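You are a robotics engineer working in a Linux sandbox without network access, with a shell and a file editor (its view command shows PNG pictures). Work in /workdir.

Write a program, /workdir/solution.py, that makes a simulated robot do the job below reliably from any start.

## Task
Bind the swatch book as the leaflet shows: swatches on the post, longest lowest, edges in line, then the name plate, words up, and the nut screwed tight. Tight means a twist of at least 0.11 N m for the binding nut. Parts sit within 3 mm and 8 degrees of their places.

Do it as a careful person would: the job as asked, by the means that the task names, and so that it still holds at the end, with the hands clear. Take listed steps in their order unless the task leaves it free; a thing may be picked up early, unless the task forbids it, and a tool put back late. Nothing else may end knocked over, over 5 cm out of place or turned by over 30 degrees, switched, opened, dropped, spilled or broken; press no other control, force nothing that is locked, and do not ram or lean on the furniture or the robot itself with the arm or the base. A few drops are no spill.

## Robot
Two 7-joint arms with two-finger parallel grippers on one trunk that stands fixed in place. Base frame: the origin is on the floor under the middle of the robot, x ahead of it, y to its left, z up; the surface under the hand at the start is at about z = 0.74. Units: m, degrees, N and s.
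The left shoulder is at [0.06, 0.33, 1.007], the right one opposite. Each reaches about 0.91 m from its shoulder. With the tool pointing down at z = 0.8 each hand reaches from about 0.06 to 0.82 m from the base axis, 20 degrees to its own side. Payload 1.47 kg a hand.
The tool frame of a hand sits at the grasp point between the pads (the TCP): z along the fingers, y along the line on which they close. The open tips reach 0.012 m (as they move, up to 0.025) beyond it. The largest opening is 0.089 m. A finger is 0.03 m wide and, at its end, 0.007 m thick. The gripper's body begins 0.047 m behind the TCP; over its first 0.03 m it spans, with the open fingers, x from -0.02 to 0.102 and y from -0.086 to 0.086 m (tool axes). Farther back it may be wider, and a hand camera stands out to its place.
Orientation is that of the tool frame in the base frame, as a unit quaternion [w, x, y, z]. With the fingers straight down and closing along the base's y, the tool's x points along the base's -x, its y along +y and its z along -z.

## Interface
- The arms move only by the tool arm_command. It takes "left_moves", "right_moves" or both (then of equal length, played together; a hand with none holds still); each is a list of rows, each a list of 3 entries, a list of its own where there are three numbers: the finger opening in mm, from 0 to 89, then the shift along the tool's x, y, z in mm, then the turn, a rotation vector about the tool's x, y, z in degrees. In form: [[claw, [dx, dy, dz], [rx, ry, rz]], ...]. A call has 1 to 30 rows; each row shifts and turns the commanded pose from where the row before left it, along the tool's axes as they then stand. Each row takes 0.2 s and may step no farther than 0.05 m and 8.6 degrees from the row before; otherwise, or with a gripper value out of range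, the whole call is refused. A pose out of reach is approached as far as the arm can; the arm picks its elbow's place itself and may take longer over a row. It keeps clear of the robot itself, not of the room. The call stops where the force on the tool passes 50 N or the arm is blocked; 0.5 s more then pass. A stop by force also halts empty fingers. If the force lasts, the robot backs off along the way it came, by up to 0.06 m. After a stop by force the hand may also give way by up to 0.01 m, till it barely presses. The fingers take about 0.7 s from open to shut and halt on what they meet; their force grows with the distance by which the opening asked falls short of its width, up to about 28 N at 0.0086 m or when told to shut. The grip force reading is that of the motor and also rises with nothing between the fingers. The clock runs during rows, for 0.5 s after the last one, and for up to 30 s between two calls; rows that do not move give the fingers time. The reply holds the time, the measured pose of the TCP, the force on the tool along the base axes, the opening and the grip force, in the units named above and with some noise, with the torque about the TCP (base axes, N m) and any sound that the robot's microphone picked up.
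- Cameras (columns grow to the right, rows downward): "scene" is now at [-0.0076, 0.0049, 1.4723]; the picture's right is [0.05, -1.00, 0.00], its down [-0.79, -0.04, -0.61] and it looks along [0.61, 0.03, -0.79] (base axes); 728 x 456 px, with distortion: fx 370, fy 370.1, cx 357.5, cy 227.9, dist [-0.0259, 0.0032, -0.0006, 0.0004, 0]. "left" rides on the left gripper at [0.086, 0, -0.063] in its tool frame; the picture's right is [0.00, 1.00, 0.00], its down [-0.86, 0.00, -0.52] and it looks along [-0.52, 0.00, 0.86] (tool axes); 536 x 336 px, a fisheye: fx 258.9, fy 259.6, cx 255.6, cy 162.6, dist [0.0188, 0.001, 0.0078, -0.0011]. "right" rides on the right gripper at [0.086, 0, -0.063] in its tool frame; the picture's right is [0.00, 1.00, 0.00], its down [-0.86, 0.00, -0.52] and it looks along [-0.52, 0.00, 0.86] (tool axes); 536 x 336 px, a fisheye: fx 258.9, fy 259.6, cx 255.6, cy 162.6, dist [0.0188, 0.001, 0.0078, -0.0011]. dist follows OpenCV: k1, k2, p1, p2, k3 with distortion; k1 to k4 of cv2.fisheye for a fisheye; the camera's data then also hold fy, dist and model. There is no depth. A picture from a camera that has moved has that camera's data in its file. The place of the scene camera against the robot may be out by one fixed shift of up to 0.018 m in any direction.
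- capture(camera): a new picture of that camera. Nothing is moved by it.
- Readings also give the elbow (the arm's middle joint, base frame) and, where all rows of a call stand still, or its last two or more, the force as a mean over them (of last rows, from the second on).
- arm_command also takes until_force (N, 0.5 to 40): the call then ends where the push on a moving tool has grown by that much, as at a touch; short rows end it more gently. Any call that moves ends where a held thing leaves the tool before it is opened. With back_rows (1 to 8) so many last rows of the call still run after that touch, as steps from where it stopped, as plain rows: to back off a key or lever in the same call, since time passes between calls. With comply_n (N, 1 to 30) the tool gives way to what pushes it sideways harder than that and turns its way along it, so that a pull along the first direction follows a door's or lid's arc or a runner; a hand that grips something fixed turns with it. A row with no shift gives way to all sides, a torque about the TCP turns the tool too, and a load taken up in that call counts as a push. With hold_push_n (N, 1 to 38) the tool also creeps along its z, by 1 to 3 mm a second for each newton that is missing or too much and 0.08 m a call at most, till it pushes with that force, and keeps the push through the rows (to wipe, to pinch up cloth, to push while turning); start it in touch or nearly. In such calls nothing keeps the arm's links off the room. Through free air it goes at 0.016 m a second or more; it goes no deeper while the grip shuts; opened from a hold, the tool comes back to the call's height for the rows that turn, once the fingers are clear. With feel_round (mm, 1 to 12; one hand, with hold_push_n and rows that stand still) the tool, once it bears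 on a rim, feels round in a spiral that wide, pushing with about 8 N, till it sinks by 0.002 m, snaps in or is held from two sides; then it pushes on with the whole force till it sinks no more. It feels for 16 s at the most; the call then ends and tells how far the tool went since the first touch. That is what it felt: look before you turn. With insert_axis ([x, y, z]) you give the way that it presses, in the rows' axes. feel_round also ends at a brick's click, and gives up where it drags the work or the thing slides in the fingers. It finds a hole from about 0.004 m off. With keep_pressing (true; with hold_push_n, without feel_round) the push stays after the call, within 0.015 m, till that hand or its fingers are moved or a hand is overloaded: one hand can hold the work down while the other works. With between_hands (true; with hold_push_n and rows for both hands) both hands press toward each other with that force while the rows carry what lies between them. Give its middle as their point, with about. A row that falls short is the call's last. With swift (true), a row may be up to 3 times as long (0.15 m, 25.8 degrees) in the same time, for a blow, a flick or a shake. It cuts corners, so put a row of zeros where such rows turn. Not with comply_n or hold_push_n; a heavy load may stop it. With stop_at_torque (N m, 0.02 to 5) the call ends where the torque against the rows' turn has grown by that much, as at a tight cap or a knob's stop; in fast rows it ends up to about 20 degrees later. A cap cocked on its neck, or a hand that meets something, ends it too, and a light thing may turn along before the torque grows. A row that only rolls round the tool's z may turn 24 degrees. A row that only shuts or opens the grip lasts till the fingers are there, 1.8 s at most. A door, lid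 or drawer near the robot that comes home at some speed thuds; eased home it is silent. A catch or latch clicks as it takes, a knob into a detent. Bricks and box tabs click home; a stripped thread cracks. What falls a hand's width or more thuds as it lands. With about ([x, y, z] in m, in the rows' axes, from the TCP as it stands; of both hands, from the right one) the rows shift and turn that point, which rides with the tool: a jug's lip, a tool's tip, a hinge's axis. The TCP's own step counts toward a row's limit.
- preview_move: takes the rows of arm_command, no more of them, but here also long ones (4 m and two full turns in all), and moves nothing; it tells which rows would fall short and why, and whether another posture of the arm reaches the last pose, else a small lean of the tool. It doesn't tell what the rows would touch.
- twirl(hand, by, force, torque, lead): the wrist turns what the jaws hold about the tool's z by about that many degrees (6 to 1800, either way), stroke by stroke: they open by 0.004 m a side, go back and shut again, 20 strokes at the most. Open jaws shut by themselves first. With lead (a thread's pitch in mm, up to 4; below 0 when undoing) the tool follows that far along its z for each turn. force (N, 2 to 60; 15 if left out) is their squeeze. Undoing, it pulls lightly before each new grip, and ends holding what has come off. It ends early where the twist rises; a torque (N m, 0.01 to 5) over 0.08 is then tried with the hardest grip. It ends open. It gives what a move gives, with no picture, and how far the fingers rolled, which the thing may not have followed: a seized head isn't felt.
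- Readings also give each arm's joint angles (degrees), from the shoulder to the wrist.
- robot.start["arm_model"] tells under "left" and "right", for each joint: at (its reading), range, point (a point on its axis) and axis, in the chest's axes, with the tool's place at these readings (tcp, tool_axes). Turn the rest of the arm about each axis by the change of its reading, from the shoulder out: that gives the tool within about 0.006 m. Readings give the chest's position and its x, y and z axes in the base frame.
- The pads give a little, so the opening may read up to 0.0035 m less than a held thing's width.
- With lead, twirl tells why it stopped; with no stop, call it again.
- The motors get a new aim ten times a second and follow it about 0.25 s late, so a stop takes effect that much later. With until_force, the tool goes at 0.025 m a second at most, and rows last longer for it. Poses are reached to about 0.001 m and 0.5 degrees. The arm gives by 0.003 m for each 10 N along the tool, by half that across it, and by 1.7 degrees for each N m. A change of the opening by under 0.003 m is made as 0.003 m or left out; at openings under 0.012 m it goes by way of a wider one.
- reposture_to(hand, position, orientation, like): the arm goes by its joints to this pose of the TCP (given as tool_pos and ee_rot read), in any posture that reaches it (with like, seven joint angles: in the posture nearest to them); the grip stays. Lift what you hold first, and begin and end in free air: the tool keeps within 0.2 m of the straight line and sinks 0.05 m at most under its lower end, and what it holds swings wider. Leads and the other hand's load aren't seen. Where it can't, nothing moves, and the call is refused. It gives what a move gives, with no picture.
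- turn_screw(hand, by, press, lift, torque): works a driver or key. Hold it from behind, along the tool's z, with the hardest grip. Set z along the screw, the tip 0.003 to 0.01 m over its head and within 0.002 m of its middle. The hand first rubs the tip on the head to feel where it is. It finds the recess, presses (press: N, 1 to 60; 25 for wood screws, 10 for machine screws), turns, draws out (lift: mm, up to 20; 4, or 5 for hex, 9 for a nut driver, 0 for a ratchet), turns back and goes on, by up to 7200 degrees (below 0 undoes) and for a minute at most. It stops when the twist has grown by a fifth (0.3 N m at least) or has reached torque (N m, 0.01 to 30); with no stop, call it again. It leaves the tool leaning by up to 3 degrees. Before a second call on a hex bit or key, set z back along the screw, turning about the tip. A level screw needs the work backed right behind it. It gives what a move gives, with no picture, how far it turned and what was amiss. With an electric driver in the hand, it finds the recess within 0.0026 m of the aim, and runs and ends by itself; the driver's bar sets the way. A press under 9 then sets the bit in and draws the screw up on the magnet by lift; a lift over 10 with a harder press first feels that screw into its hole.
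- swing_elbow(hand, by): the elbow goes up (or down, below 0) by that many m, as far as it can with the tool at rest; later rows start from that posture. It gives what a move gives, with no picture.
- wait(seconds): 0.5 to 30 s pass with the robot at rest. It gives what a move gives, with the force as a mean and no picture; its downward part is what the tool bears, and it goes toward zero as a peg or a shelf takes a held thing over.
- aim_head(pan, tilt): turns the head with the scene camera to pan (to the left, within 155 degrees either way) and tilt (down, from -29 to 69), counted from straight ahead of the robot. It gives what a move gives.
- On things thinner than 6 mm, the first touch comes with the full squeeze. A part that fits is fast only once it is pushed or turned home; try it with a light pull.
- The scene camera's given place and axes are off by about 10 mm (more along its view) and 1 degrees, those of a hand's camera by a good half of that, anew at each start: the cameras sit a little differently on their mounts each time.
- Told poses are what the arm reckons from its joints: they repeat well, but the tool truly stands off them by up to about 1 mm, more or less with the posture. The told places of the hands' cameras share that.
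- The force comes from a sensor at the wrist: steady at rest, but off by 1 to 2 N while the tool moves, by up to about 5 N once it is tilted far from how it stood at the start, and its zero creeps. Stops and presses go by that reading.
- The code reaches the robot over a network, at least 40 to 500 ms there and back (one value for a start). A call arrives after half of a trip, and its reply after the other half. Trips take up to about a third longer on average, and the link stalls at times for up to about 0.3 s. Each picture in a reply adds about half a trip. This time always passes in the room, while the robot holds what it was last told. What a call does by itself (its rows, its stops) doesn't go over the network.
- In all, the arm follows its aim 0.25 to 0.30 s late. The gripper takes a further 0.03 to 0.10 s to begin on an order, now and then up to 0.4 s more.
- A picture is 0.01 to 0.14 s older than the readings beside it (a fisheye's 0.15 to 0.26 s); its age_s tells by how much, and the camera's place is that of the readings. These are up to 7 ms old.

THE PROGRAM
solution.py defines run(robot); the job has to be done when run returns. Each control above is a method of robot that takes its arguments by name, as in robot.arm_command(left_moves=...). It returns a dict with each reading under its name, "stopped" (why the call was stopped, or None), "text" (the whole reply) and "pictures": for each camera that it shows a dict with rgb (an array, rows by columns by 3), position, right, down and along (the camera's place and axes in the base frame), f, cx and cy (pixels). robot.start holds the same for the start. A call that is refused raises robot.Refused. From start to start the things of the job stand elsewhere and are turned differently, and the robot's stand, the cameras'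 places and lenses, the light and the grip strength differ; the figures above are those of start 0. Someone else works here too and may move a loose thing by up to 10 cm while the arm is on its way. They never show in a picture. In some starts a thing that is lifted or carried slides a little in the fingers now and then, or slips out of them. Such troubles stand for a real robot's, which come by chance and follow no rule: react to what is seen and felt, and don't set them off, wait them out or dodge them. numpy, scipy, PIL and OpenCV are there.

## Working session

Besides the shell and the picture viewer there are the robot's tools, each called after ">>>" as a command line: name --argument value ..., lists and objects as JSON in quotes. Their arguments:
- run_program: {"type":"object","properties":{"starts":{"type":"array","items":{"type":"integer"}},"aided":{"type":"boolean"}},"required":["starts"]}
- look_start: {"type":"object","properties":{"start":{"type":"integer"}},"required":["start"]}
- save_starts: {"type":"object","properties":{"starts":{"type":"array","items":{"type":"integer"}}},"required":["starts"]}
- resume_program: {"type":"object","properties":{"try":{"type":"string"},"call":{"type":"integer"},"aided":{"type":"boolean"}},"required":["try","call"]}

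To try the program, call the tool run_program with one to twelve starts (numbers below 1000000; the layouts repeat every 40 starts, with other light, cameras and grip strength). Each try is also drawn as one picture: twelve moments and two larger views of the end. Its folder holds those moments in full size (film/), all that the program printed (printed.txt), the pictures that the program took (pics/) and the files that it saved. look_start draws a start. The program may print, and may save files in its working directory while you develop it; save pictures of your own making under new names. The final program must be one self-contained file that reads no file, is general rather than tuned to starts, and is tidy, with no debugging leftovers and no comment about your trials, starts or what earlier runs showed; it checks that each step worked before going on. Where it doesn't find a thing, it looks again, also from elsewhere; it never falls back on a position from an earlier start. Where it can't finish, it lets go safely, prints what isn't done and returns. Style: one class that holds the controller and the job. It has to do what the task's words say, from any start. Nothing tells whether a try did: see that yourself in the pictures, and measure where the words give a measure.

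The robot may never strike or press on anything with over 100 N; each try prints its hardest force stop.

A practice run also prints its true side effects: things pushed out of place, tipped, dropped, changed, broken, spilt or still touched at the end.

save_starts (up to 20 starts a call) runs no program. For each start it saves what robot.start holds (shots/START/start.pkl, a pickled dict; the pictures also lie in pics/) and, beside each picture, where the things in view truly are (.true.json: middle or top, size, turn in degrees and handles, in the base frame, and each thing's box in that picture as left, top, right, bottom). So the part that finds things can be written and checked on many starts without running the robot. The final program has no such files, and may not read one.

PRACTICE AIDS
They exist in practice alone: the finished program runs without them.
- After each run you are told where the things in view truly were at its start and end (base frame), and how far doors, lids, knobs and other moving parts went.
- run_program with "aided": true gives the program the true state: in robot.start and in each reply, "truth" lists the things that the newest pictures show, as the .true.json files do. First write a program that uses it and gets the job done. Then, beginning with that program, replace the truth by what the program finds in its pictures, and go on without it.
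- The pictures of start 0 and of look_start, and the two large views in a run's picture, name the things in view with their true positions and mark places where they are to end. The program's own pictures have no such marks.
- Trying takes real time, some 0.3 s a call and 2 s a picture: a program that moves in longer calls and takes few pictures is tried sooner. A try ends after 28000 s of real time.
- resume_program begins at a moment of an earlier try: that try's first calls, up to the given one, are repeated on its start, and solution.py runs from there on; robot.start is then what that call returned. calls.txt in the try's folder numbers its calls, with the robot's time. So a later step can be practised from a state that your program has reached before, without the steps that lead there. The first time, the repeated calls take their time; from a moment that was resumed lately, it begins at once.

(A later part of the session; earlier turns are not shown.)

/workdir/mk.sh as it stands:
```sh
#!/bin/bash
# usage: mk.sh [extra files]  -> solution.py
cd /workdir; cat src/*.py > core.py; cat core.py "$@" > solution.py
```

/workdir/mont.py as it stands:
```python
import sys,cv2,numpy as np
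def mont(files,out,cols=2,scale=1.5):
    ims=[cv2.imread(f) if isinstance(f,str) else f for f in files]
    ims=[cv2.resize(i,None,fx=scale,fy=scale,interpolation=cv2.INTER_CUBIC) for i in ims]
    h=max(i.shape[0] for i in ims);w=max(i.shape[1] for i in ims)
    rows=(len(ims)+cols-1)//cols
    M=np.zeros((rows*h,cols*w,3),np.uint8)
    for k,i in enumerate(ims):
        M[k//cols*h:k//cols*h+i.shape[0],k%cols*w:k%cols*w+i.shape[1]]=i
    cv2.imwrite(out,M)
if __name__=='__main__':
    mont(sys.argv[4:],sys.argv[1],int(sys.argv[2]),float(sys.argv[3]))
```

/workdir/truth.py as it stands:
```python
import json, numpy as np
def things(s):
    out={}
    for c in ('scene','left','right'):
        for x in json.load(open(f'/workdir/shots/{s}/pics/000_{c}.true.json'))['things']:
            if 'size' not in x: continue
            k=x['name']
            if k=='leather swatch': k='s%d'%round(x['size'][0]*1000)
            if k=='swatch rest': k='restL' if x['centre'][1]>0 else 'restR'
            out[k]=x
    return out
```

```bash
cd /workdir; sed -n 815,905p solution.py; sed -n 1070,1123p solution.py; sed -n 1175,1224p solution.py; sed -n 1274,1534p solution.py
```

```text
                return views + [self.look_at(hand, (0.58, 0), 90 * side, 0.28)]
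        raise RuntimeError(f"the {hand} camera could not be calibrated on the swatches")

    def lies_flat(self, part, pose):
        """Whether a part at this pose lies on the table all along."""
        return apply(pose, footprint(part))[:, 2].max() < self.table[nearest_hand(pose)] + part.thick + 0.003

    def note_place(self, hand, part, pose):
        """Keep a part's pose. The table's felt height is surer than a seen one."""
        if self.lies_flat(part, pose):
            pose = level((*pose[:2, 3], self.table[hand] + part.thick), heading_of(pose))
        self.places[part.name] = pose

    def see_again(self, view, part):
        """Note the part's exact place, if it still lies about where it was; False if it does not."""
        self.note_place(view.hand, part, self.places[part.name])
        pose, found = self.places[part.name], None
        if tilt_of(pose) < 1:
            found = self.find(view, part, middle(part, pose), 0.02, heading_of(pose) + np.arange(-8, 9, 4),
                              slack=0.0003 if self.lies_flat(part, pose) else 0.003)
        if part is BOARD:
            found = self.fit_book(view, pose if found is None else found)
        elif found is None:     # it lies aslant, or an edge is hidden or faint
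            found = self.fit([view], part, pose, place=0.002, turn=1)
        least = 0.55 if part is BOARD or self.has_face_of(view, part, found) else 0.8
        shown = self.support(view, part, found) > least
        if shown:
            self.note_place(view.hand, part, found)
        return shown

    def is_possible(self, part, pose):
        """Whether the part can lie so: neither steeply, nor high in the air, nor inside something."""
        points = apply(pose, footprint(part, -0.004)) - (0, 0, WHEEL if part is NUT else part.thick)
        gaps = points[:, 2] - self.ground(without=part)(points)
        return tilt_of(pose) < 50 and np.median(gaps) > -0.002 and gaps.min() < 0.025

    def sightings(self, view, part, point):
        """The poses near a point at which the view seems to show the part, best first."""
        found = []
        for height in (0, 0.012, 0.024):
            centre = np.array([*point[:2], self.table[view.hand] + part.thick + height])
            for _, pose in self.candidates(view, part, centre, 0.18, [0] if part is NUT else range(0, 180, 4)):
                pose = self.fit_aslant([view], part, self.turn_hole_first(view, part, pose))
                if self.has_face_of(view, part, pose) and tilt_of(pose) < 50:
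                    found.append((self.support(view, part, pose), pose))
        return distinct(part, found, 0.7)

    def confirm(self, part, pose):
        """Look closely at a sighting from two sides, and note the part's place if it is there."""
        centre = middle(part, pose)
        hand = nearest_hand(frame(centre))
        views = [self.look_at(hand, centre, side * 90 * HANDS[hand], 0.18) for side in (1, -1)]
        starts = [pose] + [self.fit_aslant([view], part, pose) for view in views]
        pose = max((self.fit_aslant(views, part, start) for start in starts),
                   key=lambda option: sum(self.support(view, part, option) for view in views))
        edges = np.array([self.edge_support(view, part, pose)[:4] for view in views])
        shown = (edges.mean() > 0.7 and edges.max(0).min() > 0.4 and self.is_possible(part, pose)
                 and any(self.has_face_of(view, part, pose) for view in views))
        if shown:
            self.note_place(hand, part, pose)
        return shown

    def locate(self, part):
        """Look for a part, first round its last place and then all over the work space."""
        last = middle(part, self.places[part.name]) if part.name in self.places else np.array([0.55, 0, 0])
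        grid = [(x, y, 0) for x in (0.5, 0.68) for y in (0.1, 0.3, -0.3, -0.1)]
        for heading, height in ((90, 0.24), (0, 0.18)):
            for point in [last, *sorted(grid, key=lambda point: np.linalg.norm(point - last))]:
                hand = nearest_hand(frame(point))
                view = self.look_at(hand, point, heading * HANDS[hand], height)
                for _, pose in self.sightings(view, part, point)[:2]:
                    if middle(part, pose)[0] < self.far + 0.06 and self.confirm(part, pose):
                        return
        raise RuntimeError(f"the {part.name} is nowhere to be seen")

    def find_laid_out(self, views, part):
        """The pose of a part at its usual height on which three views agree, as the nearest has it."""
        for view in views:
            pose = self.find(view, part, np.array([0.58, 0, self.table[view.hand] + part.top]), 0.38)
            if pose is not None:
                centre = np.array([*middle(part, pose)[:2], self.table[view.hand] + part.top])
                nearest_first = sorted(views, key=lambda other: np.linalg.norm(self.camera(other)[:3, 3] - centre))
                poses = [self.find(other, part, centre, 0.02, heading_of(pose) + np.arange(-8, 9, 4))
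                         for other in nearest_first]
                poses = [found for found in poses
                         if found is not None and np.linalg.norm(middle(part, found) - centre) < 0.01]
                if len(poses) >= 3:
                    return poses[0]
        return None

    def take_stock(self):
        return max(grasps, key=lambda grasp: self.grasp_merit(part, grasp, goal, ground))

    def hover(self, hand, tool):
        """Bring the open hand over a pose, high enough to see what it is to take."""
        self.travel(hand, raised(tool, self.table[hand] + CARRY_HEIGHT + 0.025 - tool[2, 3]), still=3)

    def pick(self, part, goal=None):
        """Look at the part and take it up; returns the hand, or None if the part was not got."""
        grasp, expected = self.choose_grasp(part, goal, HANDS), self.places[part.name]
        hand = grasp.hand
        if min(grasp.bites) < 0.0025 + 0.001 * len(self.misses) and self.shove(part, grasp):
            self.locate(part)
            return None
        self.set_claw(hand, grasp.width + 0.012)
        if part is BOARD:
            self.inspect(hand)
        else:
            self.hover(hand, grasp.tool)
            if not self.see_again(self.look(hand), part):
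                self.locate(part)
                return None
        if apart(self.places[part.name], expected) > 0.015:
            return None
        grasp = self.choose_grasp(part, goal, [hand])
        self.set_claw(hand, grasp.width + 0.012)
        self.hover(hand, grasp.tool)
        self.lower(hand, self.tool(hand)[2, 3] - grasp.tool[2, 3])
        if self.tool(hand)[2, 3] - grasp.tool[2, 3] < max(0.001, min(grasp.bites) - 0.003):
            self.grip(part, grasp, goal)
            if self.is_holding(hand) and self.rise(hand) and self.is_holding(hand):
                self.misses = []
                return hand
        self.misses.append(grasp.tool)
        self.release(hand)
        self.locate(part)
        return None

    def grip(self, part, grasp, goal):
        """Shut the fingers on the part, and note how it sits in them and how high to carry it."""
        hand, place = grasp.hand, self.places[part.name]
        self.set_claw(hand, grasp.width - 0.006)
        tool = self.tool(hand)
        pose = FACE_DOWN @ np.linalg.inv(tool) @ place
        turn = 0 if part is NUT else -heading_of(grasp.hold)     # the fingers square the part
        pose = FACE_DOWN @ frame(pose[:3, 3], split(pose)[1]) @ level((0, 0, 0), turn)
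        height = CARRY_HEIGHT
        if goal is not None:        # the board is carried no higher than its way asks
            way = [apply(step @ pose, footprint(part, 0.005))
                   for step in self.path(hand, goal @ np.linalg.inv(pose), 0.01)]
            height = self.ground(without=part)(np.array(way)).max() - self.table[hand] + 0.007
        droop = tool[2, 3] - tip_reach(grasp.width) - apply(place, footprint(part))[:, 2].min() + part.thick
        self.held[hand] = Record(part=part, pose=pose, width=grasp.width, ready=grasp.ready,
                                 height=height + max(0, droop))

        return True

    def release(self, hand):
        """Open the fingers a little and lift them off."""
        if held := self.held[hand]:
            pose = self.tool(hand) @ held.pose
            self.places[held.part.name] = level((*pose[:2, 3], self.table[hand] + held.part.top), heading_of(pose))
            self.set_claw(hand, held.width + 0.012)
            self.held[hand] = None
        self.rise(hand)

    def put_back(self, hand):
        """Lay the held part down: the nut on a bare spot, any other at its home."""
        held = self.held[hand]
        pose = self.homes[held.part.name]
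        if held.part is NUT:
            spots = self.spots()
            pose = level(spots[self.bareness(spots).argmax()] + (0, 0, self.table[hand] + NUT.top),
                         heading_of(self.tool(hand) @ held.pose))
        tool = pose @ np.linalg.inv(held.pose)
        lift = max(0.005, self.carrying_height(hand) - tool[2, 3])
        if self.is_holding(hand) and self.travel(hand, raised(tool, lift), still=1):
            self.lower(hand, lift + 0.002, force=2.5)
        self.release(hand)

    def see_held(self, view):
        """Measure how the part sits in the fingers, and mask it out; False if it does not show."""
        held, fingers = self.held[view.hand], view.tool @ FACE_DOWN
        depth = held.pose[2, 3]
        for side in (1, -1):
            self.hide(view, apply(fingers, [(x, side * y, -depth) for x in (0.012, -0.13) for y in (0.015, 0.04)]))

        def shown(pose):
            return self.support(view, held.part, pose, (0, 4, 4) if held.part is NUT else (0, 1, 3, 4, 4))

        expected = view.tool @ held.pose
        pose = self.fit([view], held.part, expected, place=0.002, height=0.0005, tilt=0.3, turn=0)
        if shown(pose) < 0.85:
            slides = [expected @ frame((x, 0, z)) for x in np.arange(-0.012, 0.013, 0.004) for z in (0.002, -0.002)]
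            loose = max((self.fit([view], held.part, slid, place=0.003, height=0.003, tilt=4, turn=1)
                         for slid in slides), key=shown)
            if shown(loose) > shown(pose) + 0.1:
                pose = loose
        good = shown(pose) > 0.55 or self.support(view, held.part, pose, [4]) > 0.75
        if good:
            held.pose = np.linalg.inv(view.tool) @ pose
        points = self.outline(held.part)[0]
        self.hide(view, apply(pose, np.vstack([points, points - (0, 0, held.part.thick)])))
        return good

    # -------------------------------------------------------------- stacking

    def inspect(self, hand):
        """Look at the book from above and note where it lies; returns the view."""
        for _ in range(4):
            book = self.places[BOARD.name]
            view = self.look_at(hand, middle(BOARD, book), heading_of(book), 0.19)
            if self.see_again(view, BOARD):
                return view
            self.locate(BOARD)
        raise RuntimeError("the book does not show clearly")

    def bring_book(self):
        """Move the board if the hands cannot both work on it where it lies."""
        for _ in range(10):
            if self.book_place is not None and apart(self.book_place, self.places[BOARD.name]) < 0.008:
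                return
            goal = self.better_place()
            if goal is None:
                self.book_place = self.places[BOARD.name]
            elif hand := self.pick(BOARD, goal):
                self.homes[BOARD.name] = goal
                self.put_back(hand)
                self.inspect(hand)
        raise RuntimeError("the board could not be brought within reach")

    def thread(self, hand):
        """Put the held part's hole over the post and slide it down; False if it did not go on."""
        held, book = self.held[hand], self.places[BOARD.name]
        part, camera = held.part, self.mount[hand][:3, 3]
        heading, top = heading_of(book), np.array([*book[:2, 3], self.table[hand] + POST.top])
        if part is NUT:     # any heading will do: take one that holds it over bare table, off the edge
            room, bearing = self.free_room(without=NUT), self.bearing(hand, book)
            heading = bearing + max(range(-120, 121, 20), key=lambda turn: min(
                0.04, room(apply(level(top, bearing + turn), (-camera[0], 0, 0)))) - 1e-4 * abs(turn))
        for aside in AIMS:
            above = 0.004 - camera[0], camera[1], self.carrying_height(hand) - top[2]
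            lookout = level(top, heading) @ frame(above) @ FACE_DOWN
            if not self.travel(hand, self.within_reach(hand, lookout, apply(lookout, camera)), still=3):
                return False
            view = self.look(hand)
            if not self.see_held(view) or (top := self.find_post(view, top)) is None:
                return False
            hole = held.pose[:3, 3]
            hover = level(top, heading) @ frame((*aside, part.thick + 0.003)) @ np.linalg.inv(held.pose)
            if not self.settle(hand, hover, hole):
                return False
            if not self.lower(hand, 0.007, step=0.001) and part is NUT and self.is_holding(hand):
                self.send(hand, [STILL] * 3, hold_push_n=4, feel_round=3)
            depth = top[2] + part.thick - apply(self.tool(hand), hole)[2]
            if depth > 0.003:
                self.slide_down(hand)
                return True
        return False

    def slide_down(self, hand):
        """Lower the threaded part till the finger tips near the stack, or the nut meets its thread."""
        part = self.held[hand].part
        if part is NUT:
            self.lower(hand, 0.003, step=0.001)
            return
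        floor = self.table[hand] + BOARD.thick + layer_height(self.stacked) + 0.0007
        angles = np.radians(np.arange(0, 361, 45))
        circle = [(0, 0, 0), *((0.0007 * np.cos(a), 0.0007 * np.sin(a), 0.0005) for a in angles), (0, 0, 0.0005)]
        for _ in range(5):
            left = finger_tips(self.tool(hand), part.width)[..., 2].min() - floor
            if left < 0.001 or self.lower(hand, left, step=0.003) or not self.is_holding(hand):
                break
            # It has caught on the step under the thread: circling under a light push frees it.
            self.send(hand, [(step, np.zeros(3)) for step in np.diff(circle, axis=0)])

    def is_on_post(self, view, part):
        """Whether the view shows the part on top of the stack, from beyond the post to its far end."""
        if part is NUT:
            return self.find_nut(view) is not None
        pose = raised(self.places[BOARD.name], layer_height(self.stacked + 1))
        if part is PLATE:
            return self.has_face_of(view, part, pose)
        far_end, before = part.end - part.length, PARTS[self.stacked - 1]
        lines = [[(x, y, 0) for y in (-0.015, -0.01, 0.01, 0.015)] for x in (0.008, far_end + 0.006, far_end - 0.007)]
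        *ends, beyond = self.tint(np.median(self.colours(view, apply(pose, lines))[0], axis=1))
        change = self.tint(part.colour) - self.tint(before.colour)
        trusted = change * (1, 1, 0.08)     # the hand's shadow upsets the brightness
        shares = (ends - (self.tint(BOARD.colour) if before is BOARD else beyond)) @ trusted / (change @ trusted)
        return shares.min() > 0.35

    def lies_on_stack(self, part):
        """Whether the place where the part was last seen is its seat on the post."""
        pose = np.linalg.inv(self.places[BOARD.name]) @ self.places[part.name]
        gap = pose[2, 3] - part.thick - layer_height(self.stacked)
        seated = gap < 0.009 if part is NUT else gap < 0.002 and abs(heading_of(pose)) < 15
        return seated and np.linalg.norm(pose[:2, 3]) < 0.003

    def add(self, part):
        """Put the next part on the post, trying again till the camera shows it there."""
        for _ in range(15):
            self.bring_book()
            if not (hand := self.pick(part)):
                continue
            if not self.held[hand].ready:
                self.put_back(hand)
                continue
            if part is NUT and self.is_boss_up(hand):
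                self.put_back(hand)
                self.locate(NUT)
                self.turn_over()
                continue
            threaded = self.thread(hand)
            if not threaded and self.is_holding(hand):
                self.put_back(hand)
                self.inspect(hand)
                continue
            self.release(hand)
            if not (threaded and self.is_on_post(self.inspect(hand), part)):
                self.locate(part)
                if not self.lies_on_stack(part):
                    continue
            self.stacked += 1
            return
        raise RuntimeError(f"the {part.name} did not go onto the post")

    # --------------------------------------------------------------- binding

    def square_up(self, hand):
        """Close the fingers on the sides of the stack, down on the board, which brings its edges in line."""
        width = SWATCHES[0].width
        tool = self.places[BOARD.name] @ frame((-0.02, 0, tip_reach(width) - 0.0003)) @ FACE_DOWN
        self.set_claw(hand, 0.08)
        self.travel(hand, raised(tool, self.carrying_height(hand) - tool[2, 3]))
        self.settle(hand, raised(tool, 0.04))
        if self.lower(hand, self.tool(hand)[2, 3] - tool[2, 3]):
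            for _ in range(3):
                self.set_claw(hand, width - 0.004)
                on_board = self.opening(hand) > width + 0.003
                self.set_claw(hand, 0.07)
                if not on_board:
                    break
                self.shift(hand, (0, 0, 0.0012), still=1)
        self.rise(hand)

    def steady(self, hand):
        """Press on the label with shut fingers, leaning away from the other arm; False if it is not felt."""
        label = apply(self.places[BOARD.name], (LABEL.end - 0.008, 0, 0))
        label[2] = self.table[hand] + BOARD.top
        tool = level(label, -70 * HANDS[hand]) @ frame(turn=(0, -35, 0)) @ FACE_DOWN @ frame((0.015, 0, -tip_reach(0)))
        tool = self.within_reach(hand, tool, label)
        self.set_claw(hand, 0)
        self.move(hand, raised(tool, 0.07), still=1)
        distance, angle = self.miss(hand, raised(tool, 0.07))
        way = self.tool(hand)[2, 3] - tool[2, 3] + 0.005
        touched = distance < 0.004 and angle < 3 and not self.lower(hand, way, step=0.003)
        return touched and self.miss(hand, tool)[0] < 0.004 and self.send(
            hand, [STILL] * 3, hold_push_n=10, keep_pressing=True,
            insert_axis=(-self.tool(hand)[2, :3]).tolist())

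    def roll(self, hand, by, sink=0.0, **stops):
        """Turn the tool about its z, clockwise from above, sinking so far meanwhile; False if stopped."""
        count = int(abs(by) / 22) + 1
        return self.send(hand, [((0, 0, sink / count), (0, 0, by / count))] * count, **stops)

    def tighten(self, hand):
        """Turn the nut in small steps till it is well tight; returns the twist that two readings bear out."""
        zero, twists = self.state[hand + "_torque"][2], [0, 0]
        self.set_claw(hand, 0)
        while len(twists) < 18 and sorted(twists)[-2] < 1.8 * TIGHT:
            self.roll(hand, 6)
            twists.append(self.state[hand + "_torque"][2] - zero)
            if twists[-1] > 2.6 * TIGHT:
                return twists[-1]
        return sorted(twists)[-2]

    def screw(self, hand, helper):
        """Screw the nut down stroke by stroke while the other hand holds the board; returns the twist."""
        book = self.places[BOARD.name]
        bearing = self.bearing(hand, book)
        heading = bearing + wrap(heading_of(book) - bearing)
        first = min(heading + 115, bearing + 165)       # the camera keeps off the helper's side
        stroke = first - max(heading - 115, bearing - 165)
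        height = self.table[hand] + BOARD.thick + layer_height(len(LAYERS)) + 0.005 + tip_reach(NUT.width)
        self.set_claw(hand, NUT.width + 0.012)
        self.park(helper)
        self.travel(hand, level((*book[:2, 3], height + 0.035), first) @ FACE_DOWN)
        nut = self.find_nut(self.look(hand)) if self.steady(helper) else None
        if nut is None:
            return 0
        tool = level((*nut[:2, 3], height), first) @ FACE_DOWN
        if not (self.settle(hand, raised(tool, 0.02)) and self.lower(hand, 0.02)):
            return 0
        seated, twist = False, 0
        for _ in range(int(11 * 360 / stroke)):
            if seated:
                twist = self.tighten(hand)
                if twist > 1.15 * TIGHT:
                    break
                seated = False
            else:
                self.set_claw(hand, 0)
                if abs(self.opening(hand) - NUT.width) > 0.0025:
                    break
                seated = not self.roll(hand, stroke, 2 * POST.pitch * stroke / 360, stop_at_torque=0.08)
            self.set_claw(hand, NUT.width + 0.009)
            self.roll(hand, -((first - heading_of(self.tool(hand) @ FACE_DOWN) + 30) % 360 - 30))
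            if self.miss(hand, tool)[0] > 0.001:
                self.move(hand, tool)
        self.set_claw(hand, NUT.width + 0.012)
        return twist

    def bind(self):
        """Square the stack and screw the nut tight; returns the twist."""
        twist, crooked = 0, []
        for _ in range(4):
            self.bring_book()
            helper = "left" if heading_of(self.places[BOARD.name]) < 0 else "right"
            hand = other_hand(helper)
            self.inspect(hand)
            for _ in range(3):
                self.square_up(hand)
                view = self.inspect(hand)
                if not self.crooked_layers(view, 0.4):
                    break
            if self.find_nut(view) is None:
                self.stacked = len(LAYERS)
                self.locate(NUT)
                self.add(NUT)
                continue
            twist = self.screw(hand, helper)
            self.rise(hand)
            self.park(helper)
            view = self.inspect(hand)
            nut = self.find_nut(view)
            crooked = self.crooked_layers(view, 0.9)
            seat = self.places[BOARD.name][2, 3] + layer_height(len(LAYERS)) + NUT.thick
            if twist > TIGHT and nut is not None and nut[2, 3] < seat + 0.004 and not crooked:
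                return twist
        raise RuntimeError(f"twist {twist:.2f} N m, out of line: {', '.join(crooked) or 'none'}")

    def clear_hands(self):
        """Put down what is held and take both hands away from the work."""
        for hand in HANDS:
            try:
                if self.held[hand]:
                    self.put_back(hand)
                self.set_claw(hand, max(self.opening(hand) + 0.008, self.claw[hand]))
                self.park(hand)
            except (RuntimeError, self.robot.Refused) as trouble:
                print(f"The {hand} hand is not clear: {trouble}")

    def run(self):
        try:
            self.take_stock()
            for part in LAYERS + [NUT]:
                self.add(part)
            print(f"The book is bound; the nut bore a twist of {self.bind():.2f} N m.")
        except (RuntimeError, self.robot.Refused) as trouble:
            left = [f"{part.name} on the post" for part in PARTS[self.stacked:-1]] + ["edges in line, nut tight"]
            print(f"Stopped: {trouble}. Not done: {', '.join(left)}.")
        self.clear_hands()


def run(robot):
    SwatchBookBinder(robot).run()
```

```bash
cd /workdir; cat t_on.py; echo ----; cat off.py; echo ---; cat dev.py | head -80; echo ---; ls src; grep -n '#D$' src/*.py | head -60; cat runs/047_start225/pics/132_left.json
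```

```text
from off import *
import os,collections
R=collections.defaultdict(list)
def shares(b,view,part,n,w,dx=0):
    pose = raised(b.places[BOARD.name], b.layer_height(n + 1))@frame((dx,0,0))
    far_end, before = part.end - part.length, PARTS[n - 1]
    lines = [[(x, y, 0) for y in (-0.015, -0.01, 0.01, 0.015)] for x in (0.008, far_end + 0.006, far_end - 0.007)]
    W=np.array((1,1,w))
    *ends, beyond = b.tint(np.median(b.colours(view, apply(pose, lines))[0], axis=1))*W
    change = (b.tint(part.colour) - b.tint(before.colour))*W
    return ((ends - (b.tint(BOARD.colour)*W if before is BOARD else beyond)) @ change / (change @ change)).min()
for run in sorted(os.listdir('runs')):
    if run[:3] not in('032','033','037'): continue
    D=load(run)
    for i,s in enumerate(D['shots']):
        if not s['tag'].startswith('add/inspect') or s['stacked']>7: continue
        b,v=restore(D,i);b.note=lambda *a:None;n=b.stacked
        T=truths(s['truth']);k=KEY[LAYERS[n].name]
        if k not in T or abs(T[k]['centre'][2]-(0.7464+0.0029*n))>0.002 or abs(wrap(T[k]['yaw']-T['back board']['yaw']))>8: continue
        if not b.see_again(v,BOARD): continue
        for w in (1,.5,.25):
            R[w,n,'pos'].append(shares(b,v,LAYERS[n],n,w))
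            if n<7: R[w,n+1,'neg'].append(shares(b,v,LAYERS[n+1],n+1,w))
for w in (1,.5,.25):
    print(w)
    for n in range(8): print('  ',LAYERS[n].name,len(R[w,n,'pos']),np.sort(R[w,n,'pos'])[:4],np.sort(R[w,n,'neg'])[-4:])
----
import pickle,numpy as np,importlib,sys
from types import SimpleNamespace as NS
from core import *
from truth import things
np.set_printoptions(precision=2,suppress=True,linewidth=200)
KEY={p.name:('s%d'%round(p.length*1000) if 'swatch' in p.name else p.name) for p in LAYERS+[NUT,BOARD]}
def fake(d): return SwatchBookBinder(NS(start=d))
def true_pose(p,T):
    t=T[KEY[p.name]];return level([*t['centre'][:2],0.74+p.top],t['yaw']+180)@frame((p.length/2-p.end,0,0))
import cv2,glob
from mont import mont
def load(run):
    D=pickle.load(open(f'/workdir/runs/{run}/dev.pkl','rb'));return D
def restore(D,i,final=True):
    s=D['shots'][i];b=fake(D['start']);b.note=print;b.state=s['state'];b.mount=dict(D['me']['mount']);b.table=dict(D['me']['table']);b.table_colour=D['me']['table_colour']
    if not final: b.mount[s['hand']]=s['mount']
    b.stacked=s['stacked'];b.places=dict(s['places']);b.held[s['hand']]=s['held']
    if s['held']: s['held'].part=[p for p in LAYERS+[NUT,BOARD] if p.name==s['held'].part.name][0]
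    return b,b.make_view(s['hand'],s['pic'])
def truths(T):
    out={}
    for x in T or []:
        if 'size' in x: out['s%d'%round(x['size'][0]*1000) if x['name']=='leather swatch' else x['name']]=x
    return out
def draw(b,v,items=(),k=1,mask=False,crop=None):
    im=v.rgb[...,::-1].astype(np.uint8).copy()
    if mask: im[v.free<1]=im[v.free<1]//2+np.uint8([100,0,0])
    x0,y0,x1,y1=crop or (0,0,im.shape[1],im.shape[0]);x0=max(0,x0);y0=max(0,y0)
    im=cv2.resize(im[y0:y1,x0:x1],None,fx=k,fy=k,interpolation=cv2.INTER_CUBIC)
    for part,pose in items:
        if pose is None: continue
        for p in b.project(v,apply(pose,b.outline(part)[0])): cv2.circle(im,(int(round((p[0]-x0+.5)*k-.5)),int(round((p[1]-y0+.5)*k-.5))),0 if k<3 else 1,(0,255,255) if part is not POST else (255,0,255),-1)
    return im
---


import pickle, time, traceback
np.set_printoptions(precision=2, suppress=True, linewidth=200)
KEYS = {p.name: ('s%d' % round(p.length * 1000) if 'swatch' in p.name else p.name) for p in PARTS}
class Dev(SwatchBookBinder):
    def __init__(s, robot):
        s.log = open('dev.txt', 'w'); s.shots = []; s.truth = robot.start.get('truth'); s.known = {}
        s.t0 = time.time()
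        super().__init__(robot)
    def note(s, *a):
        print('%.0f' % s.state['time'], *[np.round(x, 4) if isinstance(x, float) else x for x in a], file=s.log, flush=True)
    def look(s, hand):
        r = s.robot.capture(camera=hand); s.truth = r.get('truth')
        v = s.make_view(hand, r['pictures'][hand])
        tag = '/'.join(f.name for f in traceback.extract_stack()[-4:-1])
        s.shots.append(dict(hand=hand, tag=tag, pic=r['pictures'][hand], state={k: x for k, x in s.state.items() if k not in ('pictures', 'truth', 'text', 'arm_model')}, truth=s.truth,
                            mount=s.mount[hand].copy(), table=s.table[hand], stacked=s.stacked, places=dict(s.places), held=s.held[hand] and Record(**s.held[hand].__dict__), colour=dict(s.table_colour), claw=dict(s.claw)))
        ch = []
        for x in s.truth or []:
            if 'size' not in x: continue
            k = x['name']
            if k == 'leather swatch': k = 's%d' % round(1000 * max(x['size'][:2]))
            elif k == 'swatch rest': k = 'restL' if x['centre'][1] > 0 else 'restR'
            now = np.array([*(1000 * np.array(x['centre'])), x['yaw'], x['tilt']])
            if k in s.known and (abs(now - s.known[k])[[0, 1, 2, 4]].max() > 3 or abs(wrap(now[3] - s.known[k][3])) > 3): ch.append('%s%s' % (k, np.round(now).astype(int).tolist())); s.known[k] = now
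            s.known.setdefault(k, now)
        s.note('look', len(s.shots) - 1, hand, tag, 'j', *np.round(s.state[hand + '_joint angles']).astype(int), *ch)
        return v
    def reposture(s, hand, goal):
        s.note('reposture', hand, goal[:3, 3], s.state[hand + '_joint angles']); super().reposture(hand, goal)
    def send(s, hand, rows, **k):
        r = super().send(hand, rows, **k)
        if not r: s.note('stop', hand, traceback.extract_stack()[-3].name, s.state['stopped'].split(':', 1)[-1][:70], 'F', s.state[hand + '_contact_force'], 'p', s.state[hand + '_tool_pos'])
        for l in s.state['text'].split('\n'):
            if any(w in l for w in ('sound', 'thud', 'crack', 'click', 'short', 'heard', 'microphone')): s.note('TEXT', l[:200])
        return r
    def dump(s):
        st = {k: x for k, x in s.robot.start.items()}
        pickle.dump(dict(shots=s.shots, start=st, me={k: x for k, x in s.__dict__.items() if k not in ('robot', 'log', 'shots', 'state')}), open('dev.pkl', 'wb'))
        s.note('end real', time.time() - s.t0, 'cpu', time.process_time())
    def tr(s, hand, t=''):
        T = s.robot.capture(camera=hand).get('truth') or []
        s.note(t, 'tcp', np.round(1000 * s.tool(hand)[:3, 3], 1), 'hd %.0f' % heading_of(s.tool(hand) @ FACE_DOWN), 'F', s.state[hand + '_contact_force'], 'T', s.state[hand + '_torque'], 'w', s.opening(hand),
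               [(x['name'][-5:], [round(1000 * c) for c in x['centre']], x['yaw'], x['tilt']) for x in T if x['name'] in ('binding nut', 'back board', 'name plate')])
    def T(s, hand, part, t=''):
        T = s.robot.capture(camera=hand).get('truth') or []
        x = [x for x in T if 'size' in x and (x['name'] == part.name or x['name'] == 'leather swatch' and 'swatch' in part.name and abs(max(x['size'][:2]) - part.length) < 0.004)]
        s.note(t, part.name, 'tcp', np.round(1000 * s.tool(hand)[:3, 3], 1), 'F', s.state[hand + '_contact_force'], 'w', s.opening(hand), s.state[hand + '_gripper_force'], [([round(1000 * c) for c in y['centre']], y['yaw'], y['tilt']) for y in x])
        return x[0] if x else None
---
10_head.py
20_arm.py
30_eye.py
40_survey.py
50_job.py
src/30_eye.py:332:        self.note("post", 1000 * (points[best] - near)[:2], merit[best], brass[best], rgb[best])  #D
src/30_eye.py:346:            self.note("line", part.name, scores.argmax() - 15, scores[fine].max(), scores[~fine].max())  #D
src/30_eye.py:358:        self.note("nut", 1000 * (pose - raised(book, down))[:3, 3], np.array([self.support(view, NUT, pose, [e]) for e in range(5)]), self.face_likeness(view, NUT, pose))  #D
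src/40_survey.py:47:        self.note("calibrated", hand, len(parts), np.round(values[:6], 1), np.median(abs(errors(values))[weight > 0.3]), values[-3 * len(views):])  #D
src/40_survey.py:93:        self.note("seen", part.name, 1000 * (found - pose)[:3, 3], wrap(heading_of(found) - heading_of(pose)), self.edge_support(view, part, found), self.has_face_of(view, part, found))  #D
src/40_survey.py:126:        self.note("confirm", part.name, 1000 * middle(part, pose), heading_of(pose), tilt_of(pose), *edges, [self.has_face_of(view, part, pose) for view in views], self.is_possible(part, pose))  #D
src/40_survey.py:157:                self.note("stock", part.name, 1000 * centre, len(poses))  #D
src/40_survey.py:234:            self.note("table", hand, higher, self.state[hand + "_contact_force"], spot)  #D
src/40_survey.py:268:        self.note("margin", now, margin, turn, spot)  #D
src/50_job.py:68:        self.note("grasp", part.name, hand, "at", 1000 * grasp.hold[:2, 3], round(heading_of(grasp.hold)), "bites", 1000 * grasp.bites, "slant", round(grasp.slant), "tilt", round(tilt_of(grasp.tool @ FACE_DOWN)), grasp.ready)  #D
src/50_job.py:78:                self.note("NOT FOUND", part.name)  #D
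src/50_job.py:82:            self.note("MOVED", part.name)  #D
src/50_job.py:88:        self.note("at pick", 1000 * (self.tool(hand) - grasp.tool)[:3, 3], 1000 * grasp.hold[:2, 3], round(heading_of(grasp.hold)), "bites", 1000 * grasp.bites)  #D
src/50_job.py:94:        self.note("PICK MISSED", part.name, self.opening(hand))  #D
src/50_job.py:116:        self.note("gripped", part.name, self.opening(hand), self.state[hand + "_gripper_force"], 1000 * pose[:3, 3], self.state[hand + "_contact_force"], "height", self.held[hand].height)  #D
src/50_job.py:153:        self.note("SHOVE", part.name, best and (round(wrap(heading_of(best[0]) - heading_of(pose))), best[1], 1000 * best[0][:3, 3]), best_merit - self.grasp_merit(part, grasp, None, ground))  #D
src/50_job.py:207:        self.note("held", 1000 * (np.linalg.inv(expected) @ pose)[:3, 3], self.edge_support(view, held.part, pose))  #D
src/50_job.py:212:            self.note("SLID?", shown(pose), shown(loose), 1000 * (np.linalg.inv(view.tool) @ loose)[:3, 3], turn_of(np.linalg.inv(fingers) @ loose))  #D
src/50_job.py:230:        self.note("boss", row, column, profile)  #D
src/50_job.py:254:        self.note("TURN OVER", hand, heading - self.bearing(hand, nut), margin(hand, heading))  #D
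src/50_job.py:263:            self.note("take", 1000 * (self.tool(hand) - take)[:3, 3], self.state[hand + "_joint angles"])  #D
src/50_job.py:269:            self.note("lay", turned, self.opening(hand), 1000 * (self.tool(hand) - lay)[:3, 3])  #D
src/50_job.py:284:            self.note("BOOK NOT FOUND")  #D
src/50_job.py:323:            self.note("hover", 1000 * (apply(self.tool(hand), hole) - top))  #D
src/50_job.py:327:            self.note("through", 1000 * depth, 1000 * (apply(self.tool(hand), hole) - top), self.state[hand + "_contact_force"])  #D
src/50_job.py:348:        self.note("down", 1000 * (finger_tips(self.tool(hand), part.width)[..., 2].min() - floor), self.state[hand + "_contact_force"])  #D
src/50_job.py:363:        self.note("layer", part.name, shares)  #D
src/50_job.py:388:            self.note("threaded" if threaded else "THREAD FAILED", part.name, self.opening(hand))  #D
src/50_job.py:395:                self.note("NOT ON POST", part.name)  #D
src/50_job.py:416:                self.note("squared", self.opening(hand), 1000 * (self.tool(hand) - tool)[:3, 3], self.state[hand + "_contact_force"])  #D
src/50_job.py:434:        self.note("steady", distance, angle, touched, 1000 * (self.tool(hand) - tool)[:3, 3], self.state[hand + "_joint angles"])  #D
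src/50_job.py:452:                self.note("twists", np.array(twists))  #D
src/50_job.py:454:        self.note("twists", np.array(twists))  #D
src/50_job.py:486:                self.note("stroke", seated, np.round(1000 * (self.tool(hand) - tool)[:3, 3], 1), self.state[hand + "_contact_force"], self.state[hand + "_torque"], self.state[helper + "_contact_force"], self.state[hand + "_joint angles"][6])  #D
src/50_job.py:519:            self.note("bound", twist, nut is not None and nut[2, 3] - seat, crooked)  #D
{"position": [0.6595, -0.0356, 0.9939], "right": [0.1046, -0.9945, -0.0021], "down": [-0.8504, -0.0905, 0.5182], "along": [-0.5156, -0.0525, -0.8552], "f": 258.9, "cx": 255.6, "cy": 162.6, "fy": 259.6, "dist": [0.0188, 0.001, 0.0078, -0.0011], "model": "fisheye", "age_s": 0.23}
```

```bash
cd /workdir; python3 - <<'EOF'
from PIL import Image
r='runs/047_start225/pics/'
a=[('132_left',(190,0,350,200)),('143_right',(150,80,330,305)),('176_right',(150,80,330,305)),('245_left',(190,0,350,200))]
im=Image.new('RGB',(1920,600))
for i,(n,b) in enumerate(a):
    im.paste(Image.open(r+n+'.png').convert('RGB').crop(b).resize((480,600),Image.BICUBIC),(480*i,0))
im.save('v/c225.png')
EOF
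```

```text
(no output)
```

View /workdir/v/c225.png

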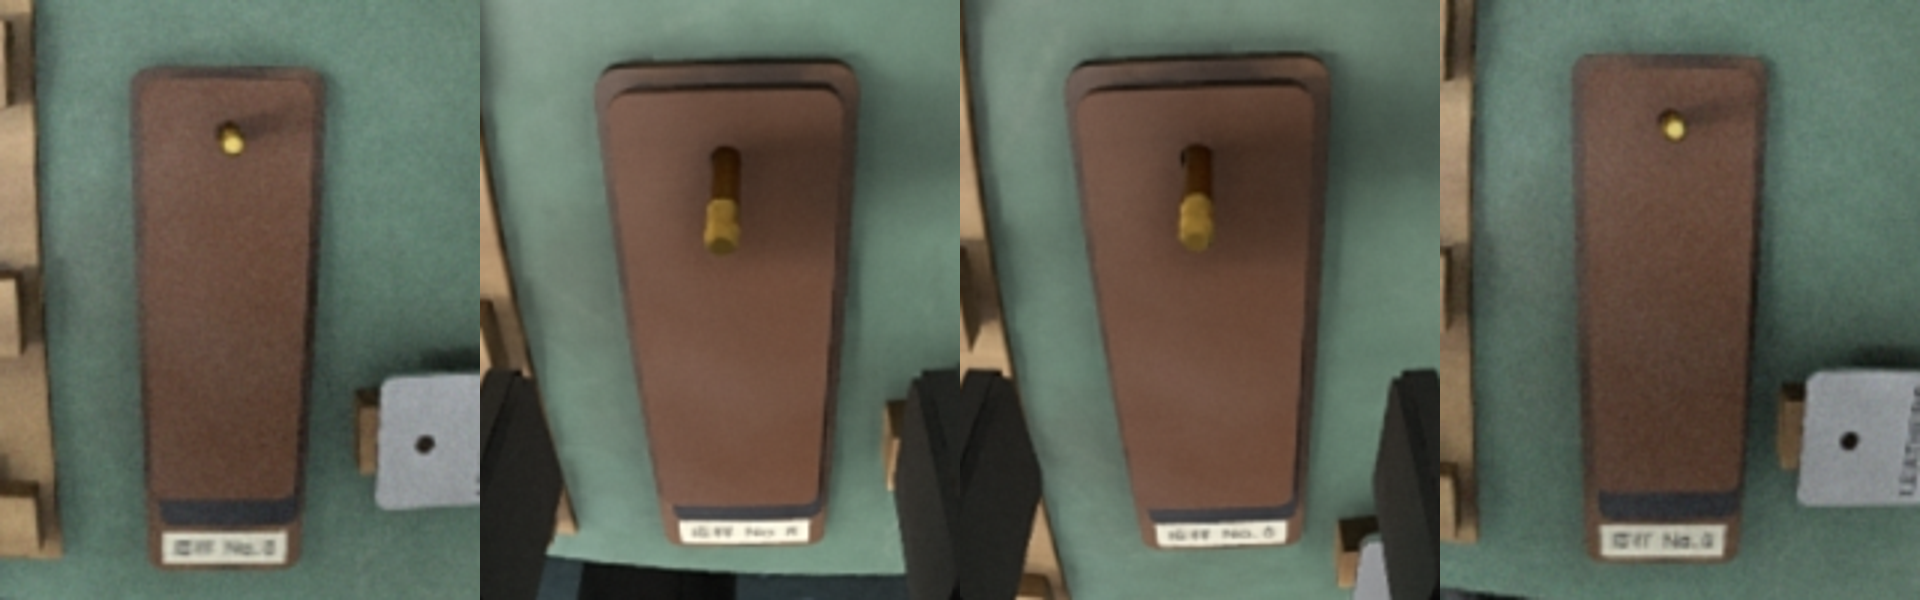

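```bash
cd /workdir; for f in r1.py r2.py r3.py r4.py lg.sh sum.sh odd.sh dl.sh; do echo "## $f"; cat $f | head -30; done; ls runs/046_start210; tail -20 runs/046_start210/solution.py; sed -n 200,236p solution.py; sed -n 393,480p solution.py
```

```text
## r1.py
def run(robot):
    b = Dev(robot)
    try:
        b.run()
    finally:
        b.dump()
## r2.py
def run(robot):
    b = Dev(robot)
    for hand,(x,y,hd) in (('left',(0.56,0.0,-89)),('left',(0.55,0.05,60)),('right',(0.56,0.0,-89)),('right',(0.5,0,10))):
        b.reposture(hand, level((0.42, 0.3 * HANDS[hand], 1.02), hd) @ FACE_DOWN)
        goal=level((x,y,0.90),hd)@FACE_DOWN
        b.travel(hand,raised(goal,0.03)@frame((-0.045,0,0)))
        def e(): return np.round(1000*(apply(b.tool(hand),(0.025,0,0.017))-apply(goal,(0.025,0,0.017))),1)
        b.move(hand,raised(goal,0.012),still=1);out=[e()]
        for rep in range(3):
            b.shift(hand,(0,0,-0.012),step=0.004,still=1);out.append(e());err=e()
            for k in range(3):
                b.lower(hand,0.002,step=0.001);out.append(e())
            b.note(hand,*out);out=[]
            b.shift(hand,np.array([-err[0]/1000,-err[1]/1000,0.018]),still=1);out.append(e())
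        b.park(hand)
## r3.py
def run(robot):
    b = restored(robot); hand='right'; o='left'
    Z=np.zeros(3)
    try:
        b.claw[hand]=0
        b.set_claw(hand,0.034)
        b.send(hand,[((0,0,-0.004),Z),(Z,(0,0,20)),(Z,(0,0,20)),(Z,(0,0,20)),(Z,Z)])
        book=level((0.590,-0.042,0.745),-90)
        spot=apply(book,(-0.151,0,0))
        pose=level(spot,110+180)@frame(turn=(0,-35,0))@FACE_DOWN@frame((0.015,0,-tip_reach(0)))
        b.set_claw(o,0)
        b.move(o,raised(pose,0.08)); b.note(b.miss(o,raised(pose,0.08)),b.state[o+'_joint angles'])
        b.move(o,raised(pose,0.008),still=2)
        b.lower(o,0.02,step=0.002); b.note('touch',1000*(b.tool(o)-pose)[:3,3]); b.tr(o,'left')
        try:
            b.send(o,[(Z,Z)]*3,hold_push_n=10,keep_pressing=True,insert_axis=(b.tool(o)[:3,:3].T@(0,0,-1)).tolist()); b.txt()
        except robot.Refused as e:
            b.note('REFUSED',e); b.shift(o,(0,0,-0.005),step=0.002,still=2)
        b.tr(o,'left pressing'); b.look(o); robot.capture(camera='scene')
        b.set_claw(hand,0); b.tr(hand,'shut')
        ok=b.send(hand,[((0,0,0.0001),(0,0,20))]*9+[(Z,Z)]*2,stop_at_torque=0.1); b.tr(hand,'fast'); b.note('L',b.state[o+'_contact_force'])
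        b.set_claw(hand,0.034); b.send(hand,[(Z,(0,0,-20))]*9+[(Z,Z)]); b.set_claw(hand,0); b.tr(hand,'shut')
        ok=b.send(hand,[((0,0,0.0001),(0,0,20))]*9+[(Z,Z)]*2,stop_at_torque=0.08); b.tr(hand,'fast'); b.note('L',b.state[o+'_contact_force'])
        b.set_claw(hand,0.034); b.send(hand,[(Z,(0,0,-20))]*4+[(Z,Z)]); b.set_claw(hand,0); b.tr(hand,'shut')
        total=0
        for k in range(12):
            step=10
            ok=b.send(hand,[(Z,(0,0,step/2))]*2+[(Z,Z)]*2); total+=step
            b.tr(hand,'%d'%total)
            if 'crack' in b.state['text']: b.txt(); break
## r4.py
def run(robot):
    b = restored(robot)
    try:
        b.book_place=None
        for part,spot in ((SWATCHES[2],level((0.50,0.06,0),90)),(SWATCHES[0],level((0.44,0.08,0),80))):
            hand=b.pick(part)
            spot[2,3]=b.table[hand]+part.thick+0.0025
            b.put_down(hand,spot); b.places[part.name][2,3]=b.table[hand]+part.thick
            for press in (0.0008,0.0008,0.002,0.002,0.0035,-0.0005):
                pose=b.places[part.name]
                b.set_claw(hand, part.width + 0.014)
                tool = b.grasp_pose(hand, part, pose, 0.025)
                height = b.table[hand] + CARRY_HEIGHT + 0.025
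                b.travel(hand, raised(tool, height - tool[2, 3]), still=3)
                view = b.look(hand)
                found = b.find(view, part, middle(part, pose), 0.03, heading_of(pose) + np.arange(-8, 9, 4))
                if found is None: b.note('lost'); break
                b.places[part.name]=found
                tool = b.grasp_pose(hand, part, found, 0.025); tool[2,3]=b.table[hand]+tip_reach(0.05)-press
                b.travel(hand, raised(tool, height - tool[2, 3]), still=1)
                b.lower(hand, b.tool(hand)[2, 3] - tool[2, 3])
                b.set_claw(hand, part.width - 0.006)
                b.T(hand,part,'PRESS %s z %.1f'%(press,1000*(found[2,3]-b.table[hand])))
                b.shift(hand,(0,0,0.02),step=0.01); b.shift(hand,(0.02,0,0)); b.shift(hand,(-0.02,0,0),still=2)
                b.T(hand,part,'   up')
                b.lower(hand,0.018)
                b.set_claw(hand, part.width + 0.014); b.rise(hand)
            for push in (2,5):
                pose=b.places[part.name]
                b.set_claw(hand,0)
## lg.sh
#!/bin/bash
# usage: lg.sh RUN [from] [n]
sed 's/ pronged buckle\[[^]]*\]//g; s/ the force on the tool changed by as much as was asked; the commanded / touch/; s/ j -\?[0-9]* -\?[0-9]* -\?[0-9]* -\?[0-9]* -\?[0-9]* -\?[0-9]* -\?[0-9]*//; s/\([0-9]\.[0-9][0-9]\)[0-9][0-9][0-9]\+/\1/g' /workdir/runs/$1/dev.txt | awk -v f=${2:-0} '$1>=f' | head -${3:-60} | cut -c1-${W:-190}
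## sum.sh
#!/bin/bash
for r in "$@"; do echo "== $r"; W=${W:-150} /workdir/lg.sh $r 0 9999 | grep "left the tool\|SHOVE\|NOT \|MISSED\|MOVED\|FAILED\|TEXT\|bound\|twists\|squared" | sed 's/; the commanded pose is now the measured//' | head -${N:-22}; done
## odd.sh
#!/bin/bash
for r in "$@"; do echo "== $r"; W=${W:-170} /workdir/lg.sh $r 0 9999 | grep "left the tool\|confirm \|DRAG\|SLID\|NOT \|MISSED\|MOVED\|FAILED\|TEXT\|bound\|twists\|steady\|end real" | head -${N:-22}; done
## dl.sh
#!/bin/bash
# drop summary
for r in "$@"; do echo "== $r"; grep "DROPPED\|ADDED" /workdir/runs/$r/dev.txt | sed 's/ tcp.*\[(\[/ [/; s/)\]//; s/ swatch//' | awk '/DROPPED/{printf "%s ", $0; next} {print "->", $NF}' | sed 's/DROPPED //' | cut -c1-150; echo; done
calls.txt
dev.pkl
dev.txt
film
film.png
pics
printed.txt
solution.py
        return r
    def dump(s):
        st = {k: x for k, x in s.robot.start.items()}
        pickle.dump(dict(shots=s.shots, start=st, me={k: x for k, x in s.__dict__.items() if k not in ('robot', 'log', 'shots', 'state')}), open('dev.pkl', 'wb'))
        s.note('end real', time.time() - s.t0, 'cpu', time.process_time())
    def tr(s, hand, t=''):
        T = s.robot.capture(camera=hand).get('truth') or []
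        s.note(t, 'tcp', np.round(1000 * s.tool(hand)[:3, 3], 1), 'hd %.0f' % heading_of(s.tool(hand) @ FACE_DOWN), 'F', s.state[hand + '_contact_force'], 'T', s.state[hand + '_torque'], 'w', s.opening(hand),
               [(x['name'][-5:], [round(1000 * c) for c in x['centre']], x['yaw'], x['tilt']) for x in T if x['name'] in ('binding nut', 'back board', 'name plate')])
    def T(s, hand, part, t=''):
        T = s.robot.capture(camera=hand).get('truth') or []
        x = [x for x in T if 'size' in x and (x['name'] == part.name or x['name'] == 'leather swatch' and 'swatch' in part.name and abs(max(x['size'][:2]) - part.length) < 0.004)]
        s.note(t, part.name, 'tcp', np.round(1000 * s.tool(hand)[:3, 3], 1), 'F', s.state[hand + '_contact_force'], 'w', s.opening(hand), s.state[hand + '_gripper_force'], [([round(1000 * c) for c in y['centre']], y['yaw'], y['tilt']) for y in x])
        return x[0] if x else None
def run(robot):
    b = Dev(robot)
    try:
        b.run()
    finally:
        b.dump()


class SwatchBookBinder:
    def __init__(self, robot):
        self.robot = robot
        self.state = robot.start
        self.arms = {hand: self.measure_arm(hand) for hand in HANDS}
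        self.claw = {hand: self.opening(hand) for hand in HANDS}
        self.mount = {hand: self.told_mount(hand) for hand in HANDS}
        self.table = {hand: 0.74 for hand in HANDS}     # as each arm reckons it
        self.table_colour = {}
        self.fixtures = []                              # outlines of the rests, rails and block
        self.area = None                                # outline of the table's part that is in use
        self.far = 0.8                                  # its greatest x: the leaflet stands behind
        self.places = {}                                # part name -> pose where last seen
        self.homes = {}                                 # part name -> pose where it can be laid down
        self.held = {hand: None for hand in HANDS}
        self.book_place = None                          # where the board was found to lie well
        self.stacked = 0                                # parts on the post
        self.misses = []                                # tool poses of the grasps that failed
        self.swings = []                                # headings at which the nut was turned over

    # ------------------------------------------------------------------ arms

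    def measure_arm(self, hand):
        """The shoulder's place and the lengths that decide how far the hand reaches."""
        model = self.robot.start["arm_model"][hand]
        joints, tcp = np.array(model["point"]), np.array(model["tcp"])
        along = np.array(model["tool_axes"])[2]
        hand_length = (tcp - joints[5]) @ along
        return Record(
            shoulder=joints[1] + self.robot.start["chest position"],
            length=np.linalg.norm(joints[3] - joints[1]) + np.linalg.norm(joints[5] - joints[3]),
            hand_length=hand_length,
            wrist_offset=np.linalg.norm(tcp - joints[5] - hand_length * along),
            wrist_sense=-np.sign(np.dot(model["axis"][6], along)))

    def told_mount(self, hand):
        """The camera's pose in the tool frame, as the robot tells it."""
        picture = self.state["pictures"][hand]
        camera = frame(picture["position"])
        axes = np.column_stack([picture[axis] for axis in ("right", "down", "along")])
        camera[:3, :3] = Rotation.from_matrix(axes).as_matrix()
        return np.linalg.inv(self.tool(hand)) @ camera

    def look(self, hand):
        """A picture of the hand's camera, with a mask of what the hand itself leaves free."""
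        return self.make_view(hand, self.robot.capture(camera=hand)["pictures"][hand])

    def make_view(self, hand, picture):
        view = Record(hand=hand, lens=picture, tool=self.tool(hand),
                      rgb=picture["rgb"].astype(np.float32))
        view.free = np.zeros(view.rgb.shape[:2], np.float32)
        view.free[2:-12, 2:-2] = 1
        rows, columns = np.indices(view.free.shape)
        view.free[np.hypot(columns - picture["cx"], rows - picture["cy"]) > 1.08 * picture["f"]] = 0
        half, tip = self.opening(hand) / 2, tip_reach(self.opening(hand))
        for side in (1, -1):
            for thick, front, back in ((0.009, -0.001, 0.014), (0.015, 0.012, 0.04), (0.05, 0.036, 0.07)):
                self.hide(view, apply(view.tool, [(x, side * y, tip - z) for x in (-0.017, 0, 0.017)
                                                  for y in (half - 0.001, half + thick)
                                                  for z in (front, back)]))
        return view

    def hide(self, view, points):
        """Take what these points span out of the view's mask."""
        hull = cv2.convexHull(np.round(self.project(view, points)).astype(np.int32))
        cv2.fillConvexPoly(view.free, hull, 0)

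    def camera(self, view):
        return view.tool @ self.mount[view.hand]

    def project(self, view, points, camera=None):
        """The pixels at which the fisheye shows points of the base frame."""
        camera = self.camera(view) if camera is None else camera
        local, lens = (points - camera[:3, 3]) @ camera[:3, :3], view.lens
        radius = np.maximum(np.hypot(local[..., 0], local[..., 1]), 1e-9)
        angle = np.arctan2(radius, local[..., 2])
        scale = angle * np.polyval([*lens["dist"][3::-1], 1], np.minimum(angle, 1.4) ** 2) / radius
        return local[..., :2] * scale[..., None] * (lens["f"], lens["fy"]) + (lens["cx"], lens["cy"])

    @staticmethod
    def sample(image, pixels):
        grid = pixels.astype(np.float32).reshape(len(pixels), -1, 2)
        values = cv2.remap(image, grid[..., 0], grid[..., 1], cv2.INTER_LINEAR)
        return values.reshape(pixels.shape[:-1] + image.shape[2:])

    def colours(self, view, points):
        """The colours seen at these points, and which of them are in free view."""
        pixels = self.project(view, points)
        return self.sample(view.rgb, pixels), self.sample(view.free, pixels) > 0.99

    def top_view(self, view, centre, radius, cell):
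        """A square of the level plane through centre: rows along x, columns along y."""
        steps = np.arange(-round(radius / cell), round(radius / cell) + 1) * cell
        points = np.stack(np.meshgrid(steps, steps, [0], indexing="ij"), -1)[:, :, 0] + centre
        return (points, *self.colours(view, points))

    @staticmethod
    def tint(rgb):
        """Two hues and the brightness, on a scale on which light and shade only add."""
        red, green, blue = np.moveaxis(np.log(rgb + 12), -1, 0)
        return np.stack([red - green, blue - green, (red + green + blue) / 3], -1)

    def likeness(self, rgb, colour, hue=0.11, light=0.45):
        """From 0 to 1: how well colours agree with a given one, which may show paler or stronger."""
        difference = (self.tint(rgb) - self.tint(colour)) / (hue, hue, light)
        paling = self.tint(colour) * (0.2 / hue, 0.2 / hue, 0)
        excused = (difference * paling).sum(-1) ** 2 / (1 + (paling ** 2).sum(-1))
        return np.exp(-0.5 * ((difference ** 2).sum(-1) - excused))

    def part_likeness(self, rgb, part):
        return self.likeness(rgb, part.colour, *((0.16, 0.8) if part.shiny else ()))

    def table_likeness(self, rgb, hand):
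        return self.likeness(rgb, self.table_colour[hand], hue=0.07, light=0.6)

    def learn_table_colour(self, view):
        """The table's colour is the commonest one in the middle of the work space."""
        _, rgb, free = self.top_view(view, (0.6, 0, self.table[view.hand]), 0.24, 0.008)
        rgb = rgb[free]
        votes = self.likeness(rgb[None], rgb[::10, None], hue=0.03, light=0.3)
        self.table_colour[view.hand] = np.median(rgb[votes[votes.sum(1).argmax()] > 0.3], axis=0)

    # -------------------------------------------------------------- outlines
```

```bash
cd /workdir; ./mk.sh dev.py r1.py; tail -8 solution.py
```

```text
        s.note(t, part.name, 'tcp', np.round(1000 * s.tool(hand)[:3, 3], 1), 'F', s.state[hand + '_contact_force'], 'w', s.opening(hand), s.state[hand + '_gripper_force'], [([round(1000 * c) for c in y['centre']], y['yaw'], y['tilt']) for y in x])
        return x[0] if x else None
def run(robot):
    b = Dev(robot)
    try:
        b.run()
    finally:
        b.dump()
```

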